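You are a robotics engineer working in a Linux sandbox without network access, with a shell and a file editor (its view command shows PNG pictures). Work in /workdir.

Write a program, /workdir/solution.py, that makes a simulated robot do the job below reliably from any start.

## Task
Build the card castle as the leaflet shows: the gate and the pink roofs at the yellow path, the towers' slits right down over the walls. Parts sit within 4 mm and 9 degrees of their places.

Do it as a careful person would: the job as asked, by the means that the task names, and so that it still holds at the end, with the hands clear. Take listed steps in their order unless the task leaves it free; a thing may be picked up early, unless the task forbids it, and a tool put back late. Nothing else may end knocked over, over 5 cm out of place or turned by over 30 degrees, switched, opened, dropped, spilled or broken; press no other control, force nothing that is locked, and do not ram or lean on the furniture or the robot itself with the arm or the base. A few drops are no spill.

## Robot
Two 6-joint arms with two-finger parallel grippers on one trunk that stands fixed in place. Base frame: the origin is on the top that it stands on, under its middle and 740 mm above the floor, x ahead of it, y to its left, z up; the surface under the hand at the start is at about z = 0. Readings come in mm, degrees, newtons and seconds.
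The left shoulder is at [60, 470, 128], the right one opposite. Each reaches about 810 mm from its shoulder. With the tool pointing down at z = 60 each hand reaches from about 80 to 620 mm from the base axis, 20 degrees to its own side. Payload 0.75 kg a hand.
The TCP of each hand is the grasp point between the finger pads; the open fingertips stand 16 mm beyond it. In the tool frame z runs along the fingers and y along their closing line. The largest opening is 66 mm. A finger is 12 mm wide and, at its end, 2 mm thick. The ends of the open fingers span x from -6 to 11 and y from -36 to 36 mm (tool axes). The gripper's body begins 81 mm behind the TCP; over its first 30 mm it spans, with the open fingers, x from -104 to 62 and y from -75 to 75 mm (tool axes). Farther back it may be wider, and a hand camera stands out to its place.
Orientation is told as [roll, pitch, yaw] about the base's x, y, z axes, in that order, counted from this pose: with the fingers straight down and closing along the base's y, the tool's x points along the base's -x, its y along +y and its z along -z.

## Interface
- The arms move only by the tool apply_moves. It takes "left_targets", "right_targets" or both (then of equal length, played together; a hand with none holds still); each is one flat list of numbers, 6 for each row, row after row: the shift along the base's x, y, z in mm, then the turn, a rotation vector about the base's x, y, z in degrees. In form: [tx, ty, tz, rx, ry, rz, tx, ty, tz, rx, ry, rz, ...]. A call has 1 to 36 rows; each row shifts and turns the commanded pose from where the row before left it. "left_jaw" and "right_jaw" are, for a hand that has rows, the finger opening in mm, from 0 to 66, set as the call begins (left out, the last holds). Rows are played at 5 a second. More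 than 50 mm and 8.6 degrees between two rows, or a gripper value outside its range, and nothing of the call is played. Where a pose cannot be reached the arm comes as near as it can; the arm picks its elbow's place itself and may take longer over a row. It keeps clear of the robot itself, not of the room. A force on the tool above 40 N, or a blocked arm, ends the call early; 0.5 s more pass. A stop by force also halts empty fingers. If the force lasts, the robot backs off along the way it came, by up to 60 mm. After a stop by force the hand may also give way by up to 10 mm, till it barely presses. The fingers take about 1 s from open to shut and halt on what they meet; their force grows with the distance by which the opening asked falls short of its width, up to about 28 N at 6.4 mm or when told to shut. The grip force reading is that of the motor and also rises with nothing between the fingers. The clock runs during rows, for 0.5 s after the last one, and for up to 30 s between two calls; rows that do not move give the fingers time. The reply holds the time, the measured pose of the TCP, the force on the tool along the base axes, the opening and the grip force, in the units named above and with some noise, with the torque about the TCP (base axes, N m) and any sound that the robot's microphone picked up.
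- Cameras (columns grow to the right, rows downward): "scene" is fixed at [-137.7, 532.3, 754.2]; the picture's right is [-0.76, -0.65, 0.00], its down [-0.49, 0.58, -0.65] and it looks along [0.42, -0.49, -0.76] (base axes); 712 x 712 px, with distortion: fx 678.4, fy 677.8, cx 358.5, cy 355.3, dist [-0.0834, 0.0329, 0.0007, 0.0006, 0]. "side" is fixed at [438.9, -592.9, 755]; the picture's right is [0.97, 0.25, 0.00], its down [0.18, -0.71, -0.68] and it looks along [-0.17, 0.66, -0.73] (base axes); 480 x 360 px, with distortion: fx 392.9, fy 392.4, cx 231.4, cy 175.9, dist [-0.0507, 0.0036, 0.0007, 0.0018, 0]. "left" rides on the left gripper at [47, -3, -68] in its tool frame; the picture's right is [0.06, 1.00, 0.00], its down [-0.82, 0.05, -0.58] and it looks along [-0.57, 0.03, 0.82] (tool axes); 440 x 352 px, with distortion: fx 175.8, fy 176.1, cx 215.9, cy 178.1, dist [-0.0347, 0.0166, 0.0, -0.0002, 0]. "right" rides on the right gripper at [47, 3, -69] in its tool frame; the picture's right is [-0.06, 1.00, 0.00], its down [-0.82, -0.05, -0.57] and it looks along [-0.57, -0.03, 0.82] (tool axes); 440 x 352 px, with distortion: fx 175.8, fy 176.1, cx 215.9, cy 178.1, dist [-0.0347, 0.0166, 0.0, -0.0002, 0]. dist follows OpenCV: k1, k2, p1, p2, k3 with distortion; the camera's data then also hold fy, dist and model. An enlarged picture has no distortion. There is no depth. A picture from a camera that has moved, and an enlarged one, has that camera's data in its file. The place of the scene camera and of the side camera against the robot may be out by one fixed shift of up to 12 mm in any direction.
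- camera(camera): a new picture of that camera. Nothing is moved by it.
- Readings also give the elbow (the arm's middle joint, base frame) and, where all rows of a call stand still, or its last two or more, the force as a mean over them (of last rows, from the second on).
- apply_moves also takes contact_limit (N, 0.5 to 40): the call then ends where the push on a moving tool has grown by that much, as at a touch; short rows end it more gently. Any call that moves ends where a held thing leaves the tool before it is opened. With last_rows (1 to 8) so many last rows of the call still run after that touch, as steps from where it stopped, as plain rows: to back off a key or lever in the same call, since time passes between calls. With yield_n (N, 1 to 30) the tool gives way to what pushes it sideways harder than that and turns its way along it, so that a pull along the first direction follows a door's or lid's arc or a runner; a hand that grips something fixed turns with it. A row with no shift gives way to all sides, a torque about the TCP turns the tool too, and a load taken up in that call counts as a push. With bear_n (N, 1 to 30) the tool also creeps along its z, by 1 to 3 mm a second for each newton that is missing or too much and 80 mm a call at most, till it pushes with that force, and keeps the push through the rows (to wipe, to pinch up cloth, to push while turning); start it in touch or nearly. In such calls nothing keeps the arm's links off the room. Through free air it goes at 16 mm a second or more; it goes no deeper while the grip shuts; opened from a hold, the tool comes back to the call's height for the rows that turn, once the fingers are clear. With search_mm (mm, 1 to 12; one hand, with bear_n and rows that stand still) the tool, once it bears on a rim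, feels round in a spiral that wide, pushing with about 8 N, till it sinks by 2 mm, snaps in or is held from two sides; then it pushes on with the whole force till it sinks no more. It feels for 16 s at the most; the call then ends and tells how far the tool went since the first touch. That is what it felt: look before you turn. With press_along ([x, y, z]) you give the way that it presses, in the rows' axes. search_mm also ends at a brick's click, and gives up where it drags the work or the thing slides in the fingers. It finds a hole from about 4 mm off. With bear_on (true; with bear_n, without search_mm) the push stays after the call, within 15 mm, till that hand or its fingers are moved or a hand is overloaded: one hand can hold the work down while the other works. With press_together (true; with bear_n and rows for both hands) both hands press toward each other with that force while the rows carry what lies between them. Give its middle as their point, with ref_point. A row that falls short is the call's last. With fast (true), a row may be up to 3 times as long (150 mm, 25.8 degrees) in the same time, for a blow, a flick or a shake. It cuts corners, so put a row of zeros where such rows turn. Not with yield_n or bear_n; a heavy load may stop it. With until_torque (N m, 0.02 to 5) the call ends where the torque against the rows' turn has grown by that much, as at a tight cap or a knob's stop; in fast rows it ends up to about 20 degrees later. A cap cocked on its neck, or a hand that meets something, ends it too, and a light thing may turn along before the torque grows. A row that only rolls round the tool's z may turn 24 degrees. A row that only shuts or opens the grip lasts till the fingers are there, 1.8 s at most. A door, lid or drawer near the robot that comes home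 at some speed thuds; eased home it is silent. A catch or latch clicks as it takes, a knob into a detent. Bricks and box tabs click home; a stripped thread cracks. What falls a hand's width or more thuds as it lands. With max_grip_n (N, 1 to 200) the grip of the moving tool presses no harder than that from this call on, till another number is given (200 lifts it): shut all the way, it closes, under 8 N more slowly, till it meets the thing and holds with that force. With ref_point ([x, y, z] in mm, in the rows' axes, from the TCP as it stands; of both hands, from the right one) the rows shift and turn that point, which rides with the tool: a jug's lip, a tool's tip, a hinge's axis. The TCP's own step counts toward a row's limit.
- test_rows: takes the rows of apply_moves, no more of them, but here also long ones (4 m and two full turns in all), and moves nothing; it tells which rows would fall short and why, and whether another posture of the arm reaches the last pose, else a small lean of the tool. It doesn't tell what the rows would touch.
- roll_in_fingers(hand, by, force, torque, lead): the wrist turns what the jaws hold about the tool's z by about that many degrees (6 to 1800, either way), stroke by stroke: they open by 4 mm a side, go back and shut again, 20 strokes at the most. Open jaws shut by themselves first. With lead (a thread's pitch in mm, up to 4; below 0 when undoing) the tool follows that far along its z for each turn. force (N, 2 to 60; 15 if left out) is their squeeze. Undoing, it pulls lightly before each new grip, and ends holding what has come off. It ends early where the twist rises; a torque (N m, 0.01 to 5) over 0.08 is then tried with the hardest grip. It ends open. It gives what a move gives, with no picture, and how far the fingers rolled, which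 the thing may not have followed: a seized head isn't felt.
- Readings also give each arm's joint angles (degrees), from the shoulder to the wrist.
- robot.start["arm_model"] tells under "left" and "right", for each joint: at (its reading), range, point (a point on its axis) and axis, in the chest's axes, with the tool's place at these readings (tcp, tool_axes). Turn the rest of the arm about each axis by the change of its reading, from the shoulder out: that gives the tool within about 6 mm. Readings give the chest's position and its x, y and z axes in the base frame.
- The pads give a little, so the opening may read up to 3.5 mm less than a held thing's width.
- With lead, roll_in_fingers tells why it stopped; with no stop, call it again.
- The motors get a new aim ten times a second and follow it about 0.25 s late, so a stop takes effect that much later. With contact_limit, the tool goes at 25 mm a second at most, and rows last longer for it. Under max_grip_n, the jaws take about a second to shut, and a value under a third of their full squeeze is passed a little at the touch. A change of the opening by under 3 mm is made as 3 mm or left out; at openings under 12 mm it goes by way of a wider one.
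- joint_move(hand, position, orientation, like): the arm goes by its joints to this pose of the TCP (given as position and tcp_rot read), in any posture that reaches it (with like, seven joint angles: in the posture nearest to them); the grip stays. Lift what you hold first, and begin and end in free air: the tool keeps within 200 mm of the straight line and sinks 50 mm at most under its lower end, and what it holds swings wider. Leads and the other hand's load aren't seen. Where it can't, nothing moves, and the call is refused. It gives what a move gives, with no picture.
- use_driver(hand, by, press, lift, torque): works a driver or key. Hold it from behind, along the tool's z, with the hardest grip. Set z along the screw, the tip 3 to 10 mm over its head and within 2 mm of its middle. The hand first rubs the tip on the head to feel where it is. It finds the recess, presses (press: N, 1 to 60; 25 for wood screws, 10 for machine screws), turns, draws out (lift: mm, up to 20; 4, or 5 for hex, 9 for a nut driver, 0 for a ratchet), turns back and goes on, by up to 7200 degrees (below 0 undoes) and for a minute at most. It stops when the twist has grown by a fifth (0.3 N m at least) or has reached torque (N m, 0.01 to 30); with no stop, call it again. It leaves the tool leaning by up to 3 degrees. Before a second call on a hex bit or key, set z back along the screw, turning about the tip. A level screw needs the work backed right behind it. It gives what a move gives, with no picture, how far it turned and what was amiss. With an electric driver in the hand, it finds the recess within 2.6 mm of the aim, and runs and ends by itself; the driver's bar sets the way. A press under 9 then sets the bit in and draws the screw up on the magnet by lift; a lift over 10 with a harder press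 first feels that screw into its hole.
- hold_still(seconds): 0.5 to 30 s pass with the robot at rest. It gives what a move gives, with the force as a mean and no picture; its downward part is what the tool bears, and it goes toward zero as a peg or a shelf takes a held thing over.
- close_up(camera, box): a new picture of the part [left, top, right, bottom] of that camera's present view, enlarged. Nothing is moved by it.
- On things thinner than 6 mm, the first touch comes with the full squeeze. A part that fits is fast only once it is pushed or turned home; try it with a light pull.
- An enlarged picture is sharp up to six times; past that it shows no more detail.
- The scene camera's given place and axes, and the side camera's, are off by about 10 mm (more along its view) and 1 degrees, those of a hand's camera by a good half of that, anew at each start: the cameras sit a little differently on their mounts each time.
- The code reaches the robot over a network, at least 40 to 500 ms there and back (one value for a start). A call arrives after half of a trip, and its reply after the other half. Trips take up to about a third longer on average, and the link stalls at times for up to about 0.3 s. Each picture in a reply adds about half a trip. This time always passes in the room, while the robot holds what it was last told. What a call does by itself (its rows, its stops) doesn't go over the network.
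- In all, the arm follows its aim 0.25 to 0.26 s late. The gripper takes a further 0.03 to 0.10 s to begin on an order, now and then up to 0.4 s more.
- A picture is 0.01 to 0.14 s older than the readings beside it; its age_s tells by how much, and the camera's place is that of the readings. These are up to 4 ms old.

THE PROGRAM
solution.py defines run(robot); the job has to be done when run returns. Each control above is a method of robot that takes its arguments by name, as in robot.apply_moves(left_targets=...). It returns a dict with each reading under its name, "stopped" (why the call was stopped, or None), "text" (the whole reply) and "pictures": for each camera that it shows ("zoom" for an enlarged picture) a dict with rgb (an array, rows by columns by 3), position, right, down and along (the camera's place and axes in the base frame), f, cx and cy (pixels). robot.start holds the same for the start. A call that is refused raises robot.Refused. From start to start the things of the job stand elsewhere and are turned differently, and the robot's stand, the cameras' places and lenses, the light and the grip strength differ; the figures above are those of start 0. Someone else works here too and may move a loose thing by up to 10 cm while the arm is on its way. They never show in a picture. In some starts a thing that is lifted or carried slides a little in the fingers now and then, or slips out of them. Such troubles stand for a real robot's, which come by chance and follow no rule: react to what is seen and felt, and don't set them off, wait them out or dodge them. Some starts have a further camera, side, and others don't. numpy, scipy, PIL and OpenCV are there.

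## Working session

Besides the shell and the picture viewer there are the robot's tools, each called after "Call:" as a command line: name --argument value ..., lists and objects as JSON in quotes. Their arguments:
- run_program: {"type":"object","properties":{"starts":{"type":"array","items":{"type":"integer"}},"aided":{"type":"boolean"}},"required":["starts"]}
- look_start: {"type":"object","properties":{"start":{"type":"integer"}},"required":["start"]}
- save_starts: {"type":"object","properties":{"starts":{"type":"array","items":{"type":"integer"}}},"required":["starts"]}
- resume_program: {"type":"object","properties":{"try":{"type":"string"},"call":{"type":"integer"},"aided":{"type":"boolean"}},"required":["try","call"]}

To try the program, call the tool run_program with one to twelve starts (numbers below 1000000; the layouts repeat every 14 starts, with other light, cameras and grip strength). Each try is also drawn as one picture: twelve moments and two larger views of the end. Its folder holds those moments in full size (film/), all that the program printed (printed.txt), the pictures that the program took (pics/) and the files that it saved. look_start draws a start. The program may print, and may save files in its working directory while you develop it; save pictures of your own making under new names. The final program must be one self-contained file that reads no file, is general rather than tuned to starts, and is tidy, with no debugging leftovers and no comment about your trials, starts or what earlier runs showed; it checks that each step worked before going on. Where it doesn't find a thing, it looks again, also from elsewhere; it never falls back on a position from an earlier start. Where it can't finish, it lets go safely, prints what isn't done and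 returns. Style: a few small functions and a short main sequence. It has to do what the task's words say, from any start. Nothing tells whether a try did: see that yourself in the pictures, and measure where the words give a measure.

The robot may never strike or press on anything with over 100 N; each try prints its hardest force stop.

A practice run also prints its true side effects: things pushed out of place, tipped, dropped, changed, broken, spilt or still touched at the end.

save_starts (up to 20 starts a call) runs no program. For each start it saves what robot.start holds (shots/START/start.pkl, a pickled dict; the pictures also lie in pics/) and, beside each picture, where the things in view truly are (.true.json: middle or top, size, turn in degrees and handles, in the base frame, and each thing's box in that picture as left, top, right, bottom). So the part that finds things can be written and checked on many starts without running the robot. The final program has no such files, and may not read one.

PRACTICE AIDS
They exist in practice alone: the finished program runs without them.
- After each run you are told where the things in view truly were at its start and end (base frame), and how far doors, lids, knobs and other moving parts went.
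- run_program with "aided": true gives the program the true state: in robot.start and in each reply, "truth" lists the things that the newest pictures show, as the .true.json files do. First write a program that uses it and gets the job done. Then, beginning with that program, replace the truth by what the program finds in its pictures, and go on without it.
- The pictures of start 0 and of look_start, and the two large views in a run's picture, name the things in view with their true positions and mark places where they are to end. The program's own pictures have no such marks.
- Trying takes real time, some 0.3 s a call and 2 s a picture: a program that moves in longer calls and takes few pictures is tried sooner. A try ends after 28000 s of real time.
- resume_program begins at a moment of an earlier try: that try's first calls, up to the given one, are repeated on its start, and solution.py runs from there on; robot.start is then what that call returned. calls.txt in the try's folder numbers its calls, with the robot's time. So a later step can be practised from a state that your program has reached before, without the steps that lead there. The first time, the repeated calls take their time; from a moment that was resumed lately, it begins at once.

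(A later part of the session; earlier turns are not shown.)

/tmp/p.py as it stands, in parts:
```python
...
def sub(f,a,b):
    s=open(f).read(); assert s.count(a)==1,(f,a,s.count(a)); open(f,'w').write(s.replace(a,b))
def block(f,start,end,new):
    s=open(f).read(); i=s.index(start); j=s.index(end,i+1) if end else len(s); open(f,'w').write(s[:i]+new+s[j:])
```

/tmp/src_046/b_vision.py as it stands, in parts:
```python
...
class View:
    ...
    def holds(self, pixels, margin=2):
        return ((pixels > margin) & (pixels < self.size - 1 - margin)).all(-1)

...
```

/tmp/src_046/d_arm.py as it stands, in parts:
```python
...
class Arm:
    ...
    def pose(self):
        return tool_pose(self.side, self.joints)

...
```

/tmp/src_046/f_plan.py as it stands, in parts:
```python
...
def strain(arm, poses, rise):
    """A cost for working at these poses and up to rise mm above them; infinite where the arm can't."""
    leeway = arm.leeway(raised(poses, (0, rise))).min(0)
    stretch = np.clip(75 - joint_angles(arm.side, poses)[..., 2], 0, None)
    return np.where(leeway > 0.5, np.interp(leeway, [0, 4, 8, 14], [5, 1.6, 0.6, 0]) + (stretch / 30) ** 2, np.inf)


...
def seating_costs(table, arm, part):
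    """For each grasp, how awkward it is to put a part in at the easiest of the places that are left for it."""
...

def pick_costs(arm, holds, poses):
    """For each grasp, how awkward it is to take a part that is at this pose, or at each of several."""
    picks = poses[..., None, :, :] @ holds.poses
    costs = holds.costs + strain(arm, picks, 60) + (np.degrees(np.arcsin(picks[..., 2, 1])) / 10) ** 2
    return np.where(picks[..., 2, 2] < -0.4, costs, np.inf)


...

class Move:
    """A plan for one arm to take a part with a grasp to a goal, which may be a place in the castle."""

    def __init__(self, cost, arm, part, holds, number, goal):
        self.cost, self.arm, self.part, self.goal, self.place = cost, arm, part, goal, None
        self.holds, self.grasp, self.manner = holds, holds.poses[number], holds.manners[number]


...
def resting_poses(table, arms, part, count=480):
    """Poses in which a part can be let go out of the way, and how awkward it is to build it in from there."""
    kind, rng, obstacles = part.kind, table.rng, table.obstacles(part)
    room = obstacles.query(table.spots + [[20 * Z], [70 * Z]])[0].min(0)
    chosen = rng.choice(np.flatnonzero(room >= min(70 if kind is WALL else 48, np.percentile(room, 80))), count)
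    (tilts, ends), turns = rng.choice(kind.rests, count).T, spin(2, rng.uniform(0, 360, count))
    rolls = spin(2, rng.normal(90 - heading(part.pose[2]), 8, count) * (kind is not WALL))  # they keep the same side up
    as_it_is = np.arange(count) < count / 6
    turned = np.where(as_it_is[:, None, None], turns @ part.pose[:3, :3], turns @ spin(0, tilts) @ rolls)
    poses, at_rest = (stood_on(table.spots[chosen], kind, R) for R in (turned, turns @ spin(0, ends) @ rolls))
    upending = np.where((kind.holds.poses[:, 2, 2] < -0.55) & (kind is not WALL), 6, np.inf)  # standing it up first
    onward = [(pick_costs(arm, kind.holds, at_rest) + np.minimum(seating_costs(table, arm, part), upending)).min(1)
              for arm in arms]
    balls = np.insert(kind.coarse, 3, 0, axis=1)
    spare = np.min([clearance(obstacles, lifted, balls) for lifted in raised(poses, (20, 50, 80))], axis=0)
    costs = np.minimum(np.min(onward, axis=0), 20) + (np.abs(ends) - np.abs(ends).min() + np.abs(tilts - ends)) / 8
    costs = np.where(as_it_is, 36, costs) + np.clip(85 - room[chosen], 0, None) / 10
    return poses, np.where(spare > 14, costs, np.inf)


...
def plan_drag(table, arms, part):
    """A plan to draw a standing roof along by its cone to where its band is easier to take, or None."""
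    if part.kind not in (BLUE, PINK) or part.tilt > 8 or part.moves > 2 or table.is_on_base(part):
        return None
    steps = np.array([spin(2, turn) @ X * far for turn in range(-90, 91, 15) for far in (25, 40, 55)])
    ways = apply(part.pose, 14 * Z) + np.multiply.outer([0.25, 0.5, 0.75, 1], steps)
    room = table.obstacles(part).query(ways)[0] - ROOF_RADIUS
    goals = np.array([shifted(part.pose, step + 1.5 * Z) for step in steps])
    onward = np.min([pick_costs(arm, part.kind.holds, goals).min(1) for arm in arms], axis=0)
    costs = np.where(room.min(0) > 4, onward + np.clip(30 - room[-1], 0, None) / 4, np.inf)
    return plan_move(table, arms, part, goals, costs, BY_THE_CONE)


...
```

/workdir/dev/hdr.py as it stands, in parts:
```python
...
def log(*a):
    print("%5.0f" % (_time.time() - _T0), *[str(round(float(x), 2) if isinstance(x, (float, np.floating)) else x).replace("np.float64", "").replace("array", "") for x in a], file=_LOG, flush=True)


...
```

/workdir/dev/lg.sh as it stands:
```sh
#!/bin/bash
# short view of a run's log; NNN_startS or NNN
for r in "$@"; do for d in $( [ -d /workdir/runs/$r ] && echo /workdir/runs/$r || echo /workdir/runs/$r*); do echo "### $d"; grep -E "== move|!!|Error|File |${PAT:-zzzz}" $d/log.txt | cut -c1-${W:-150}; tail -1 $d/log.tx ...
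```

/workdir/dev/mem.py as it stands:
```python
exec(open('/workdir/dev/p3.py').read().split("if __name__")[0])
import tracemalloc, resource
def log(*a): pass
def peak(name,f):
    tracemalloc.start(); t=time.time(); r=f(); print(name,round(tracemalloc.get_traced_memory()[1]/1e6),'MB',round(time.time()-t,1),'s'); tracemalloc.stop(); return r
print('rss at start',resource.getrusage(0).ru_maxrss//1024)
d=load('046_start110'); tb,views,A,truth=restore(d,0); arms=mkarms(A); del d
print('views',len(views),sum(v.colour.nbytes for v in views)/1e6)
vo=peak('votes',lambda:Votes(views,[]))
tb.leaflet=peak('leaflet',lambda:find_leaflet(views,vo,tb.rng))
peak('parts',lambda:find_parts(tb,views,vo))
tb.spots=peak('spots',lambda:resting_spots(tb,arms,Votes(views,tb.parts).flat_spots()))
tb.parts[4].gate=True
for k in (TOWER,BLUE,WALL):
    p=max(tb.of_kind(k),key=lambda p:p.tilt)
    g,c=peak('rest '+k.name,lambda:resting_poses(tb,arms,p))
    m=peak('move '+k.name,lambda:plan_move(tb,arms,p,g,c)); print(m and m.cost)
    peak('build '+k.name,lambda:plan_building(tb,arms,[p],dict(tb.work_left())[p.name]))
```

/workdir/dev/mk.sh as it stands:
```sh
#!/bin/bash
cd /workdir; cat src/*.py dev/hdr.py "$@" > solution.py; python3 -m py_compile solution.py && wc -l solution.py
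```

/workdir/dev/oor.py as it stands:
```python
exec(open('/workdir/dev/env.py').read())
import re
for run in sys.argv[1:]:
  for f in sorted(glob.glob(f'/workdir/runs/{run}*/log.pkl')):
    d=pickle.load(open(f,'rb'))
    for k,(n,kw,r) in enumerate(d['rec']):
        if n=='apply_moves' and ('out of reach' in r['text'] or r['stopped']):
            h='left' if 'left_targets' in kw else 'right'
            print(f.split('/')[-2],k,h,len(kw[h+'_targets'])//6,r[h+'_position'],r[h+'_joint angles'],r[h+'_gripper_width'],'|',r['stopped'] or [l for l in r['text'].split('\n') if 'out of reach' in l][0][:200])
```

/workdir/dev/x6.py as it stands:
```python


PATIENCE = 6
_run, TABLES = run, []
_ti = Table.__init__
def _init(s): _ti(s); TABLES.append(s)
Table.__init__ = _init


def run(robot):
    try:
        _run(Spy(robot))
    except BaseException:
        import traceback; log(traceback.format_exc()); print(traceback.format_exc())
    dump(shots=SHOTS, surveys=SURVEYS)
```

```bash
cd /workdir; export OMP_NUM_THREADS=1; cat > /tmp/e3.py <<'EOF'
exec(open('/tmp/p.py').read())
F='src/f_plan.py'
block(F,'def pick_costs(','class Move:','''def pick_costs(arm, holds, pose, extra=0.0):
    """For each grasp, how awkward it is to take a part that is at this pose."""
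    picks = pose @ holds.poses
    costs = np.where(picks[:, 2, 2] < -0.4, holds.costs + extra + (np.degrees(np.arcsin(picks[:, 2, 1])) / 10) ** 2, np.inf)
    costs[np.isfinite(costs)] += strain(arm, picks[np.isfinite(costs)], 60)
    return costs


def move_costs(arm, part, holds, goals):
    """For each grasp and goal, how awkward it is to take the part there."""
    costs = np.full((len(holds.poses), len(goals)), np.inf)
    for number, cost in enumerate(pick_costs(arm, holds, part.pose)):
        if np.isfinite(cost):
            costs[number] = cost + strain(arm, goals @ holds.poses[number], part.kind.entry + 20)
    return costs


''')
sub(F,'''    onward = [(pick_costs(arm, kind.holds, at_rest) + np.minimum(seating_costs(table, arm, part), upending)).min(1)
              for arm in arms]
''','''    seating = {arm: np.minimum(seating_costs(table, arm, part), upending) for arm in arms}
    onward = [[pick_costs(arm, kind.holds, pose, seating[arm]).min() for pose in at_rest] for arm in arms]
''')
sub(F,'''    onward = np.min([pick_costs(arm, part.kind.holds, goals).min(1) for arm in arms], axis=0)
''','''    onward = np.array([min(pick_costs(arm, part.kind.holds, goal).min() for arm in arms) for goal in goals])
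''')
EOF
python3 /tmp/e3.py; python3 dev/mem.py;  python3 dev/p2.py "[0,2,7,10,11,13]"
```

```text
rss at start 107
views 38 70.62528
votes 117 MB 9.8 s
leaflet 42 MB 3.4 s
parts 116 MB 30.1 s
spots 117 MB 7.8 s
rest tower 36 MB 12.2 s
move tower 37 MB 1.0 s
11.29687024470101
build tower 2 MB 2.6 s
rest blue roof 39 MB 19.0 s
move blue roof 23 MB 1.8 s
0.9266993957270785
build blue roof 3 MB 1.0 s
rest wall 12 MB 4.8 s
move wall 7 MB 0.4 s
3.87116164209817
build wall 2 MB 0.3 s
0 1544 g0r0/-30 w1r0/-20 w2r0/-20 w3r1/-30 t7l0/-20 t6r0/-20 t5r1/-30 t[t90>347,472,t90,h-104]l20/-135L t4l3/-40L b11l0/-20 b10l1/-35 p8l0/-30 p9r1/-35 15s
2 2153 t[t75>306,468,t0,h0]l11/-75L g0l3/-45 w2l1/-20 w3l2/-35 w1l6/-45 t7l0/-20 t6r0/-15 t4l1/-40 t[t89>324,-468,t0,h0]r9/-75L t5r1/-35 b10r0/-25 b11r6/-40 p9r1/-35 p8r2/-45 34s
7 857 g0r0/-20 w2r1/-40 w3r3/-25 w1r4/-30 t4r0/-25 t6l1/-40 t5r2/-45 t[t90>250,491,t90,h-80]l28/-135L t7l5/-60L b10l0/-30 b11l2/-40 p9l0/-20 p8l0/-30 9s
10 2109 t[t78>330,348,t0,h0]l1/-35L g0l1/-40 w3l1/-30 w2l2/-5 w1l3/-45 t7l0/-20 t6r0/-20 t4l1/-30 t5l2/-40 b10r0/-20 b11r2/-45 p9r1/-30 p[t17>239,-280,t12,h142]r8/-65 p8r2/-40 31s
11 1575 g0l7/-25 w1l1/-25 w2l2/-35 w3l7/-45 t5l0/-20 t4r0/-20 t7r2/-30 t6l2/-25 b11r1/-35 b[t1>37,-317,t1,h33]r10/-40D b10r5/-40 p8r0/-20 p9r1/-45 8s
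13 3333 g0l2/-40 w3l1/-35 w2l2/-10 w1l4/-45 t6r0/-20 t7l0/-20 t5r0/-35 t[t90>366,312,t0,h0]l9/-75L t4l1/-35 b10r0/-20 b11r4/-45 p9r0/-35 p8r2/-45 15s
```

```bash
cd /workdir; dev/mk.sh dev/x6.py; cat > dev/end.py <<'EOF'
# the last truth of each run against the places: needs log.pkl with truth, else prints nothing
EOF
rm dev/end.py
```

```text
2018 solution.py
```

Call:
run_program --starts '[112,113,114,119,122,125,117,124]'

```text
start 112: the program ran to its end; ended at 1234 s after 723 calls; force stops 0; side effects: none; picture: runs/047_start112/film.png
truly, at the start (base frame, mm): castle base middle [216.0, -49.0, 10.0], turned -91.0 degrees; gate wall middle [305.0, -262.0, 38.0], turned 91.0 degrees; slit tower middle [126.0, -329.0, 54.0], turned -120.0 degrees; pink tower roof middle [331.0, 156.0, 39.0], turned -110.0 degrees; castle wall middle [260.0, -262.0, 38.0], turned 91.0 degrees; slit tower middle [158.0, -217.0, 54.0], turned 116.0 degrees; pink tower roof middle [207.0, 243.0, 39.0], turned -67.0 degrees; castle wall middle [215.0, -263.0, 38.0], turned 91.0 degrees; slit tower middle [10.0, 195.0, 22.0], turned -78.0 degrees; blue tower roof middle [352.0, 271.0, 39.0], turned -75.0 degrees; castle wall middle [350.0, -261.0, 38.0], turned 91.0 degrees; slit tower middle [107.0, 293.0, 54.0], turned 130.0 degrees; blue tower roof middle [202.0, 112.0, 36.0], turned -134.0 degrees; wall board middle [235.0, -263.0, 10.0], turned 91.0 degrees; tower board middle [219.0, 214.0, 3.0], turned 92.0 degrees
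truly, at the end (base frame, mm): castle base middle [216.0, -49.0, 10.0], turned -91.0 degrees; gate wall middle [151.0, -49.0, 44.0], turned 89.0 degrees; slit tower middle [280.0, -114.0, 60.0], turned 90.0 degrees; pink tower roof middle [150.0, -114.0, 130.0], turned -94.0 degrees; castle wall middle [216.0, -114.0, 44.0], turned 0.0 degrees; slit tower middle [150.0, -113.0, 60.0], turned -1.0 degrees; pink tower roof middle [152.0, 17.0, 130.0], turned -98.0 degrees; castle wall middle [217.0, 16.0, 44.0], turned -1.0 degrees; slit tower middle [152.0, 17.0, 60.0], turned -90.0 degrees; blue tower roof middle [282.0, 16.0, 130.0], turned 64.0 degrees; castle wall middle [281.0, -51.0, 44.0], turned 90.0 degrees; slit tower middle [282.0, 15.0, 60.0], turned 179.0 degrees; blue tower roof middle [280.0, -114.0, 130.0], turned -146.0 degrees; wall board middle [235.0, -263.0, 10.0], turned 91.0 degrees; tower board middle [219.0, 214.0, 3.0], turned 92.0 degrees
The castle is built.

start 113: the program ran to its end; ended at 1338 s after 765 calls; force stops 0; side effects: none; picture: runs/047_start113/film.png
truly, at the start (base frame, mm): castle base middle [210.0, -4.0, 10.0], turned -92.0 degrees; gate wall middle [55.0, 200.0, 38.0], turned -90.0 degrees; slit tower middle [239.0, 270.0, 54.0], turned -45.0 degrees; pink tower roof middle [44.0, -201.0, 39.0], turned 79.0 degrees; castle wall middle [100.0, 200.0, 38.0], turned -90.0 degrees; slit tower middle [257.0, 141.0, 54.0], turned 93.0 degrees; pink tower roof middle [153.0, -305.0, 39.0], turned -18.0 degrees; castle wall middle [145.0, 200.0, 38.0], turned -90.0 degrees; slit tower middle [309.0, -152.0, 22.0], turned 158.0 degrees; blue tower roof middle [28.0, -286.0, 39.0], turned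 79.0 degrees; castle wall middle [10.0, 200.0, 38.0], turned -90.0 degrees; slit tower middle [307.0, -312.0, 44.0], turned -93.0 degrees; blue tower roof middle [133.0, -218.0, 39.0], turned 79.0 degrees; tower board middle [125.0, -260.0, 3.0], turned -101.0 degrees; castle leaflet middle [443.0, -105.0, 133.0], turned -94.0 degrees; coin chute middle [330.0, -695.0, 46.0], turned -180.0 degrees
truly, at the end (base frame, mm): castle base middle [211.0, -5.0, 10.0], turned -92.0 degrees; gate wall middle [147.0, -5.0, 44.0], turned -92.0 degrees; slit tower middle [149.0, 61.0, 60.0], turned -93.0 degrees; pink tower roof middle [44.0, -201.0, 39.0], turned 79.0 degrees; castle wall middle [214.0, 59.0, 44.0], turned -2.0 degrees; slit tower middle [278.0, 58.0, 60.0], turned 179.0 degrees; pink tower roof middle [153.0, -305.0, 39.0], turned -18.0 degrees; castle wall middle [277.0, -7.0, 44.0], turned -92.0 degrees; slit tower middle [311.0, -153.0, 22.0], turned 156.0 degrees; blue tower roof middle [28.0, -286.0, 39.0], turned 79.0 degrees; castle wall middle [209.0, -71.0, 44.0], turned -2.0 degrees; slit tower middle [307.0, -312.0, 44.0], turned -93.0 degrees; blue tower roof middle [133.0, -218.0, 39.0], turned 79.0 degrees; tower board middle [125.0, -260.0, 3.0], turned -101.0 degrees; castle leaflet middle [443.0, -105.0, 133.0], turned -94.0 degrees; wall board middle [125.0, 200.0, 10.0], turned -90.0 degrees
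Looking again: there is no free way.
Looking again: there is no free way.
Looking again: there is no free way.
Looking again: there is no free way.
Looking again: there is no free way.
Looking again: there is no free way.
Not done: 2 x tower, 2 x blue roof, 2 x pink roof

start 114: the program ran to its end; ended at 1670 s after 888 calls; force stops 0; side effects: none; picture: runs/047_start114/film.png
truly, at the start (base frame, mm): castle base middle [160.0, -30.0, 10.0], turned -90.0 degrees; gate wall middle [40.0, 216.0, 38.0], turned -95.0 degrees; slit tower middle [211.0, 283.0, 54.0], turned -130.0 degrees; pink tower roof middle [7.0, -214.0, 39.0], turned 101.0 degrees; castle wall middle [85.0, 212.0, 38.0], turned -95.0 degrees; slit tower middle [138.0, 78.0, 33.0], turned -8.0 degrees; pink tower roof middle [135.0, -324.0, 39.0], turned 130.0 degrees; castle wall middle [130.0, 208.0, 38.0], turned -95.0 degrees; slit tower middle [211.0, -174.0, 54.0], turned -111.0 degrees; blue tower roof middle [25.0, -323.0, 39.0], turned 20.0 degrees; castle wall middle [-4.0, 220.0, 38.0], turned -95.0 degrees; slit tower middle [318.0, -292.0, 22.0], turned -86.0 degrees; blue tower roof middle [129.0, -187.0, 39.0], turned -76.0 degrees; castle leaflet middle [438.0, -56.0, 133.0], turned -83.0 degrees; coin chute middle [330.0, -695.0, 46.0], turned 180.0 degrees; wall board middle [110.0, 210.0, 10.0], turned -95.0 degrees
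truly, at the end (base frame, mm): castle base middle [160.0, -30.0, 10.0], turned -90.0 degrees; gate wall middle [95.0, -30.0, 44.0], turned -90.0 degrees; slit tower middle [95.0, 35.0, 60.0], turned -90.0 degrees; pink tower roof middle [96.0, 35.0, 130.0], turned 104.0 degrees; castle wall middle [160.0, 35.0, 44.0], turned 0.0 degrees; slit tower middle [225.0, 35.0, 60.0], turned 180.0 degrees; pink tower roof middle [96.0, -95.0, 130.0], turned 84.0 degrees; castle wall middle [225.0, -31.0, 44.0], turned -90.0 degrees; slit tower middle [95.0, -95.0, 60.0], turned 0.0 degrees; blue tower roof middle [225.0, 34.0, 130.0], turned -31.0 degrees; castle wall middle [160.0, -95.0, 44.0], turned 1.0 degrees; slit tower middle [225.0, -95.0, 60.0], turned 89.0 degrees; blue tower roof middle [226.0, -94.0, 130.0], turned -21.0 degrees; castle leaflet middle [438.0, -56.0, 133.0], turned -83.0 degrees; wall board middle [110.0, 210.0, 10.0], turned -95.0 degrees; tower board middle [110.0, -258.0, 3.0], turned -89.0 degrees
Looking again: out of reach.
Looking again: the fingers met something.
The castle is built.

start 119: the program ran to its end; ended at 959 s after 763 calls; force stops 0; side effects: none; picture: runs/047_start119/film.png
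truly, at the start (base frame, mm): castle base middle [192.0, 28.0, 10.0], turned 79.0 degrees; gate wall middle [245.0, -200.0, 38.0], turned 90.0 degrees; slit tower middle [101.0, -330.0, 48.0], turned 141.0 degrees; pink tower roof middle [299.0, 231.0, 39.0], turned -49.0 degrees; castle wall middle [200.0, -200.0, 38.0], turned 90.0 degrees; slit tower middle [37.0, -135.0, 54.0], turned -165.0 degrees; pink tower roof middle [178.0, 326.0, 39.0], turned 26.0 degrees; castle wall middle [155.0, -200.0, 38.0], turned 90.0 degrees; slit tower middle [44.0, 233.0, 54.0], turned -164.0 degrees; blue tower roof middle [284.0, 319.0, 39.0], turned 40.0 degrees; castle wall middle [290.0, -200.0, 38.0], turned 90.0 degrees; slit tower middle [-42.0, 274.0, 22.0], turned -97.0 degrees; blue tower roof middle [171.0, 227.0, 39.0], turned -92.0 degrees; tower board middle [173.0, 270.0, 3.0], turned 88.0 degrees; wall board middle [175.0, -200.0, 10.0], turned 90.0 degrees
truly, at the end (base frame, mm): castle base middle [192.0, 28.0, 10.0], turned 79.0 degrees; gate wall middle [256.0, 17.0, 44.0], turned 79.0 degrees; slit tower middle [243.0, -48.0, 60.0], turned 79.0 degrees; pink tower roof middle [243.0, -47.0, 130.0], turned 20.0 degrees; castle wall middle [128.0, 41.0, 44.0], turned 79.0 degrees; slit tower middle [268.0, 79.0, 60.0], turned 169.0 degrees; pink tower roof middle [269.0, 79.0, 130.0], turned 22.0 degrees; castle wall middle [180.0, -36.0, 44.0], turned -11.0 degrees; slit tower middle [141.0, 104.0, 60.0], turned -100.0 degrees; blue tower roof middle [116.0, -23.0, 130.0], turned -15.0 degrees; castle wall middle [205.0, 92.0, 44.0], turned -11.0 degrees; slit tower middle [116.0, -23.0, 60.0], turned -11.0 degrees; blue tower roof middle [141.0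, 105.0, 130.0], turned -114.0 degrees; tower board middle [173.0, 270.0, 3.0], turned 88.0 degrees; wall board middle [175.0, -200.0, 10.0], turned 90.0 degrees
The castle is built.

start 122: the program ran to its end; ended at 1397 s after 802 calls; force stops 0; side effects: none; picture: runs/047_start122/film.png
truly, at the start (base frame, mm): castle base middle [184.0, -7.0, 10.0], turned -91.0 degrees; gate wall middle [87.0, 215.0, 38.0], turned -94.0 degrees; slit tower middle [236.0, 273.0, 54.0], turned 144.0 degrees; pink tower roof middle [0.0, -174.0, 36.0], turned -8.0 degrees; castle wall middle [132.0, 211.0, 38.0], turned -94.0 degrees; slit tower middle [217.0, 152.0, 54.0], turned -13.0 degrees; pink tower roof middle [145.0, -345.0, 39.0], turned -26.0 degrees; castle wall middle [177.0, 208.0, 38.0], turned -94.0 degrees; slit tower middle [224.0, -122.0, 31.0], turned 7.0 degrees; blue tower roof middle [14.0, -282.0, 39.0], turned 0.0 degrees; castle wall middle [42.0, 218.0, 38.0], turned -94.0 degrees; slit tower middle [226.0, -305.0, 54.0], turned -118.0 degrees; blue tower roof middle [148.0, -222.0, 39.0], turned 85.0 degrees; castle leaflet middle [461.0, -93.0, 133.0], turned -96.0 degrees; wall board middle [157.0, 210.0, 10.0], turned -94.0 degrees; tower board middle [144.0, -264.0, 3.0], turned -95.0 degrees
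truly, at the end (base frame, mm): castle base middle [184.0, -7.0, 10.0], turned -91.0 degrees; gate wall middle [119.0, -5.0, 44.0], turned -91.0 degrees; slit tower middle [121.0, 60.0, 60.0], turned -93.0 degrees; pink tower roof middle [121.0, 59.0, 130.0], turned -44.0 degrees; castle wall middle [186.0, 58.0, 44.0], turned -1.0 degrees; slit tower middle [247.0, -73.0, 60.0], turned 89.0 degrees; pink tower roof middle [118.0, -70.0, 130.0], turned -59.0 degrees; castle wall middle [249.0, -9.0, 44.0], turned -91.0 degrees; slit tower middle [250.0, 56.0, 60.0], turned 179.0 degrees; blue tower roof middle [251.0, 56.0, 130.0], turned -57.0 degrees; castle wall middle [183.0, -71.0, 44.0], turned -1.0 degrees; slit tower middle [117.0, -70.0, 60.0], turned -1.0 degrees; blue tower roof middle [248.0, -73.0, 130.0], turned 89.0 degrees; castle leaflet middle [461.0, -93.0, 133.0], turned -96.0 degrees; wall board middle [157.0, 210.0, 10.0], turned -94.0 degrees; tower board middle [144.0, -264.0, 3.0], turned -95.0 degrees
Looking again: the pink roof didn't stay where it was put.
The castle is built.

start 125: the program ran to its end; ended at 1042 s after 721 calls; force stops 0; side effects: none; picture: runs/047_start125/film.png
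truly, at the start (base frame, mm): castle base middle [184.0, -36.0, 10.0], turned -91.0 degrees; gate wall middle [56.0, 208.0, 38.0], turned -92.0 degrees; slit tower middle [219.0, 276.0, 54.0], turned 19.0 degrees; pink tower roof middle [22.0, -195.0, 39.0], turned -159.0 degrees; castle wall middle [101.0, 206.0, 38.0], turned -92.0 degrees; slit tower middle [360.0, 100.0, 22.0], turned 29.0 degrees; pink tower roof middle [134.0, -275.0, 39.0], turned 173.0 degrees; castle wall middle [146.0, 204.0, 38.0], turned -92.0 degrees; slit tower middle [212.0, -214.0, 54.0], turned -17.0 degrees; blue tower roof middle [3.0, -309.0, 39.0], turned -45.0 degrees; castle wall middle [11.0, 210.0, 38.0], turned -92.0 degrees; slit tower middle [255.0, -325.0, 54.0], turned 166.0 degrees; blue tower roof middle [134.0, -193.0, 39.0], turned -53.0 degrees; tower board middle [135.0, -256.0, 3.0], turned -88.0 degrees; coin chute middle [330.0, -695.0, 46.0], turned -180.0 degrees; wall board middle [126.0, 205.0, 10.0], turned -92.0 degrees
truly, at the end (base frame, mm): castle base middle [184.0, -36.0, 10.0], turned -91.0 degrees; gate wall middle [119.0, -35.0, 44.0], turned -91.0 degrees; slit tower middle [251.0, 28.0, 60.0], turned 178.0 degrees; pink tower roof middle [121.0, 30.0, 130.0], turned -161.0 degrees; castle wall middle [187.0, 29.0, 44.0], turned -1.0 degrees; slit tower middle [121.0, 31.0, 60.0], turned -91.0 degrees; pink tower roof middle [119.0, -99.0, 130.0], turned 126.0 degrees; castle wall middle [250.0, -37.0, 44.0], turned -91.0 degrees; slit tower middle [119.0, -99.0, 60.0], turned 1.0 degrees; blue tower roof middle [251.0, 28.0, 130.0], turned -103.0 degrees; castle wall middle [183.0, -101.0, 44.0], turned -2.0 degrees; slit tower middle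 [248.0, -102.0, 60.0], turned 89.0 degrees; blue tower roof middle [248.0, -102.0, 130.0], turned -53.0 degrees; castle leaflet middle [509.0, -66.0, 133.0], turned -84.0 degrees; tower board middle [135.0, -256.0, 3.0], turned -88.0 degrees; wall board middle [126.0, 205.0, 10.0], turned -92.0 degrees
The castle is built.

start 117: the program ran to its end; ended at 989 s after 751 calls; force stops 0; side effects: none; picture: runs/047_start117/film.png
truly, at the start (base frame, mm): castle base middle [166.0, 21.0, 10.0], turned -87.0 degrees; gate wall middle [54.0, 255.0, 38.0], turned -85.0 degrees; slit tower middle [189.0, 336.0, 54.0], turned 81.0 degrees; pink tower roof middle [13.0, -168.0, 39.0], turned 106.0 degrees; castle wall middle [99.0, 259.0, 38.0], turned -85.0 degrees; slit tower middle [195.0, 246.0, 54.0], turned 18.0 degrees; pink tower roof middle [136.0, -308.0, 36.0], turned 5.0 degrees; castle wall middle [144.0, 263.0, 38.0], turned -85.0 degrees; slit tower middle [320.0, -85.0, 22.0], turned 100.0 degrees; blue tower roof middle [-8.0, -290.0, 39.0], turned 96.0 degrees; castle wall middle [10.0, 251.0, 38.0], turned -85.0 degrees; slit tower middle [217.0, -368.0, 22.0], turned 3.0 degrees; blue tower roof middle [125.0, -167.0, 39.0], turned 90.0 degrees; coin chute middle [330.0, -645.0, 46.0], turned -180.0 degrees; castle leaflet middle [470.0, -90.0, 133.0], turned -85.0 degrees; tower board middle [125.0, -210.0, 3.0], turned -90.0 degrees
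truly, at the end (base frame, mm): castle base middle [166.0, 21.0, 10.0], turned -87.0 degrees; gate wall middle [101.0, 18.0, 44.0], turned -87.0 degrees; slit tower middle [228.0, 89.0, 60.0], turned -176.0 degrees; pink tower roof middle [98.0, 82.0, 130.0], turned 101.0 degrees; castle wall middle [231.0, 26.0, 44.0], turned -87.0 degrees; slit tower middle [235.0, -40.0, 60.0], turned 94.0 degrees; pink tower roof middle [106.0, -47.0, 130.0], turned -95.0 degrees; castle wall middle [169.0, -44.0, 44.0], turned 3.0 degrees; slit tower middle [105.0, -47.0, 60.0], turned 3.0 degrees; blue tower roof middle [228.0, 89.0, 130.0], turned 53.0 degrees; castle wall middle [163.0, 86.0, 44.0], turned 3.0 degrees; slit tower middle [98.0, 82.0, 60.0], turned -88.0 degrees; blue tower roof middle [235.0, -40.0, 130.0], turned 87.0 degrees; castle leaflet middle [470.0, -90.0, 133.0], turned -85.0 degrees; wall board middle [124.0, 261.0, 10.0], turned -85.0 degrees; tower board middle [125.0, -210.0, 3.0], turned -90.0 degrees
The castle is built.

start 124: the program ran to its end; ended at 1357 s after 928 calls; force stops 0; side effects: none; picture: runs/047_start124/film.png
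truly, at the start (base frame, mm): castle base middle [160.0, 20.0, 10.0], turned -90.0 degrees; gate wall middle [51.0, 239.0, 38.0], turned -85.0 degrees; slit tower middle [228.0, 409.0, 22.0], turned -163.0 degrees; pink tower roof middle [44.0, -112.0, 36.0], turned 4.0 degrees; castle wall middle [95.0, 243.0, 38.0], turned -85.0 degrees; slit tower middle [227.0, 173.0, 54.0], turned 120.0 degrees; pink tower roof middle [125.0, -253.0, 39.0], turned 90.0 degrees; castle wall middle [140.0, 247.0, 38.0], turned -85.0 degrees; slit tower middle [198.0, -82.0, 34.0], turned 173.0 degrees; blue tower roof middle [4.0, -257.0, 39.0], turned -32.0 degrees; castle wall middle [6.0, 235.0, 38.0], turned -85.0 degrees; slit tower middle [251.0, -370.0, 22.0], turned 22.0 degrees; blue tower roof middle [125.0, -167.0, 39.0], turned 90.0 degrees; tower board middle [125.0, -210.0, 3.0], turned -90.0 degrees; coin chute middle [330.0, -645.0, 46.0], turned 180.0 degrees; wall board middle [120.0, 245.0, 10.0], turned -85.0 degrees
truly, at the end (base frame, mm): castle base middle [160.0, 20.0, 10.0], turned -90.0 degrees; gate wall middle [95.0, 19.0, 44.0], turned -90.0 degrees; slit tower middle [95.0, 85.0, 60.0], turned -90.0 degrees; pink tower roof middle [96.0, 84.0, 130.0], turned 29.0 degrees; castle wall middle [225.0, 21.0, 44.0], turned -91.0 degrees; slit tower middle [225.0, -45.0, 60.0], turned 90.0 degrees; pink tower roof middle [96.0, -46.0, 130.0], turned 46.0 degrees; castle wall middle [161.0, 85.0, 44.0], turned 0.0 degrees; slit tower middle [225.0, 85.0, 60.0], turned -179.0 degrees; blue tower roof middle [225.0, 85.0, 130.0], turned 176.0 degrees; castle wall middle [159.0, -45.0, 44.0], turned 0.0 degrees; slit tower middle [95.0, -45.0, 60.0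], turned 0.0 degrees; blue tower roof middle [225.0, -45.0, 130.0], turned 89.0 degrees; tower board middle [125.0, -210.0, 3.0], turned -90.0 degrees; wall board middle [120.0, 245.0, 10.0], turned -85.0 degrees; castle leaflet middle [432.0, 4.0, 133.0], turned -105.0 degrees
Looking again: the blue roof sits badly in the fingers.
The castle is built.
```

```bash
cd /workdir; PAT="gripped|barred|costs" W=140 dev/lg.sh 047_start113 | tail -32; for s in 114 122 124; do PAT="gripped|barred|study|refit|insert" W=130 dev/lg.sh 047_start$s | grep -B9 -A1 "!! TROUBLE"; done; python3 dev/oor.py 047_start114 | cut -c1-300
```

```text
  399 gripped 32.5 6.5 [-0.43 -0.77  1.41  0.17 -0.37  0.12]
  421 costs [(([140., 201.]), [(1.5), (0.7)]), (([  4., 201.]), [(2.8), (4.1)])]
  422 == move wall [140. 201.  38.] 2 [269.  -8.  12.] left 0.71 -15.0 209
  428 gripped 32.5 6.4 [-0.05  0.45  0.85  0.13 -0.52  0.1 ]
  452 costs [(([  4., 201.]), [(2.8)])]
  453 == move wall [  4. 201.  40.] 1 [202. -71.  12.] left 2.82 -40.0 249
  459 gripped 32.5 6.8 [ 0.44 -0.95  2.15 -0.05 -0.14  0.04]
  484 costs [(([235., 271.]), [(0.3), (1.3), (0.6), (0.0)]), (([253., 142.]), [(1.7), (1.7), (0.2), (0.0)]), (([ 303., -312.]), [30, (19.3),
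  486 == move tower [253. 142.  54.] 7 [271.  57.  11.] left 0.01 -20.0 288
  493 gripped 42.6 6.5 [ 0.08 -0.98  1.33 -0.01 -0.1  -0.22]
  542 costs [(([235., 271.]), [(0.3), (1.2), (0.6)]), (([ 303., -312.]), [30, (19.3), (1.0)])]
  543 == move tower [235. 271.  54.] 4 [141.  61.  11.] left 0.33 -30.0 348
  550 gripped 42.6 7.1 [ 1.28 -0.41  1.27 -0.11 -0.05  0.15]
  647 costs [(([ 303., -312.]), [(16.8), (1.0)])]
  648 == move tower [ 303. -312.   46.] 6 [269. -74.  12.] right 0.96 -5.0 447
  648 !! TROUBLE there is no free way 447
  703 costs [(([ 303., -312.]), [(16.6), (1.0)])]
  704 == move tower [ 303. -312.   46.] 6 [270. -72.  12.] right 0.97 -5.0 509
  704 !! TROUBLE there is no free way 509
  755 costs [(([ 303., -311.]), [(16.7), (1.0)])]
  756 == move tower [ 303. -311.   46.] 6 [270. -72.  12.] right 0.96 -5.0 572
  756 !! TROUBLE there is no free way 572
  804 costs [(([ 303., -312.]), [(16.6), (1.0)])]
  804 == move tower [ 303. -312.   46.] 6 [270. -73.  12.] right 0.96 -5.0 635
  805 !! TROUBLE there is no free way 635
  853 costs [(([ 303., -312.]), [(16.6), (1.0)])]
  854 == move tower [ 303. -312.   46.] 6 [270. -72.  12.] right 0.96 -5.0 698
  854 !! TROUBLE there is no free way 698
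  903 costs [(([ 303., -312.]), [(16.6), (1.0)])]
  904 == move tower [ 303. -312.   46.] 6 [270. -72.  12.] right 0.96 -5.0 761
  904 !! TROUBLE there is no free way 761
  904 !! TROUBLE there is no free way 761
  882 refit tower [ 0.06  0.03  0.02  0.04 -0.04 -0.11] 0.76 [129] #411 #412
  882 refit tower [ 0.11  0.03 -0.09 -0.06 -0.04  0.  ] 0.66 [110] #413 #414
  882 refit wall [ 0.07 -0.05 -0.06 -0.02 -0.11  0.12] 0.92 [101] #415 #416
  882 refit wall [-0.01  0.   -0.01  0.04  0.05  0.13] 0.67 [46] #417 #418
  882 refit wall [ 0.13 -0.04  0.06  0.06  0.1  -0.03] 0.74 [97] #419 #420
  882 refit gate [-0.03  0.03 -0.01 -0.03  0.09  0.03] 0.5 [40] #421 #422
  883 barred [([  33., -318.,   31.])]
  884 == move blue roof [  30. -321.   39.] 11 [231.  39. 100.] right 8.65 -55.0 613
  886 refit blue roof [ 0.37 -0.97  0.11  0.32 -1.03 -0.25] 0.86 [108] #423
  887 !! TROUBLE out of reach 617
  893 refit blue roof [-0.18 -0.09 -0.19 -0.08  0.54  0.  ] 0.55 [144] #427 #428
--
  986 refit tower [-0.02 -0.04 -0.07  0.22 -0.09  0.05] 0.77 [136] #483 #484
  986 refit tower [ 0.1  -0.03  0.06 -0.06  0.04  0.02] 0.66 [109] #485 #486
  986 refit wall [ 0.06  0.08  0.03 -0.17  0.17 -0.06] 0.88 [101] #487 #488
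  986 refit wall [ 0.02  0.   -0.01 -0.03 -0.05  0.05] 0.68 [41] #489 #490
  986 refit wall [-0.03 -0.04  0.09 -0.04 -0.1  -0.03] 0.79 [95] #491 #492
  986 refit gate [-0.01 -0.02  0.03 -0.    0.08 -0.  ] 0.57 [47] #493 #494
  988 == move pink roof [ 140. -322.   41.] 9 [102. -92. 102.] right 0.75 -35.0 737
  989 refit pink roof [-0.67 -0.49 -0.31 -0.04  0.92  0.16] 0.85 [127] #495
  990 refit pink roof [ 0.46 -0.02  0.18 -0.25 -1.33  0.21] 0.84 [118] #496
  992 !! TROUBLE the fingers met something 745
  996 refit blue roof [-0.09 -0.01 -0.05  0.11  0.07  0.02] 0.6 [142] #500 #501
  916 refit wall [-0.01  0.    0.06  0.02  0.07  0.  ] 0.85 [102] #500 #501
  917 refit gate [-0.04  0.    0.05  0.02  0.01 -0.05] 0.48 [38] #502 #503
  922 == move pink roof [  -5. -175.   38.] None [ 204. -242.    9.] right 8.33 -65.0 680
  924 refit pink roof [ 0.89 -0.81 -1.27  0.35 -1.85  0.27] 0.91 [102] #504
  925 refit pink roof [ 0.02  0.21  0.52 -0.21 -0.09  0.37] 0.91 [146] #505
  928 gripped 50.2 6.3 [-0.03  0.44  0.95 -0.02  0.29  0.13]
  934 refit pink roof [-2.78 -0.04  0.55 -0.17  1.82 -0.06] 0.82 [150] #506
  941 refit pink roof [-0.22  0.24 -0.04  0.06  0.02  0.1 ] 0.81 [147] #507
  954 study pink roof [ 205. -240.   40.] [ 9.5  -2.42  0.45 -3.64 -5.24 -5.38] 0.31 #508 #509 #510
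  954 !! TROUBLE the pink roof didn't stay where it was put 709
  957 refit blue roof [-0.02 -0.04  0.04  0.08 -0.21 -0.01] 0.75 [189] #514 #515
  927 refit blue roof [-0.03  0.05  0.01  0.01  0.08  0.01] 0.8 [146] #484
  927   insert 12 [ 0.65 -0.18 -1.46 -0.15 -0.07 -0.03] 2
  929 refit tower [ 0.69 -0.71 -0.76 -0.01  0.04  0.02] 0.59 [60] #485
  929 refit blue roof [ 0.74 -0.51  0.72 -4.55 -5.3   0.02] 0.65 [88] #486
  929   insert 8 [ 0.38  0.18 -0.31  4.82  5.32 -0.08] 2
  934 refit tower [-0.02 -0.46  0.89 -0.01  0.02  0.  ] 0.64 [38] #487
  934 refit blue roof [ 0.4  -0.8   1.16 -5.21 -4.84  0.09] 0.65 [73] #488
  934   insert 5 [ 2.05 -1.35 -2.49  4.89  4.75 -0.45] 3
  937 refit blue roof [ 3.44 -3.13 -0.17 -6.86 -8.17  0.23] 0.84 [119] #489
  937 !! TROUBLE the blue roof sits badly in the fingers 743
  952 refit blue roof [ 0.06  0.05 -0.02 -0.11  0.02 -0.06] 0.78 [109] #490
047_start114 615 right 6 [39.8, -324.7, 56.6] [73.6, 10.7, 0.0, 133.8, 17.7, 89.9, -161.8] 65.9 | right hand out of reach, approached as far as the arm can: row 5 (row 5: the arm would meet the robot's body; short by 8.0 mm and 0.0 degrees)
```

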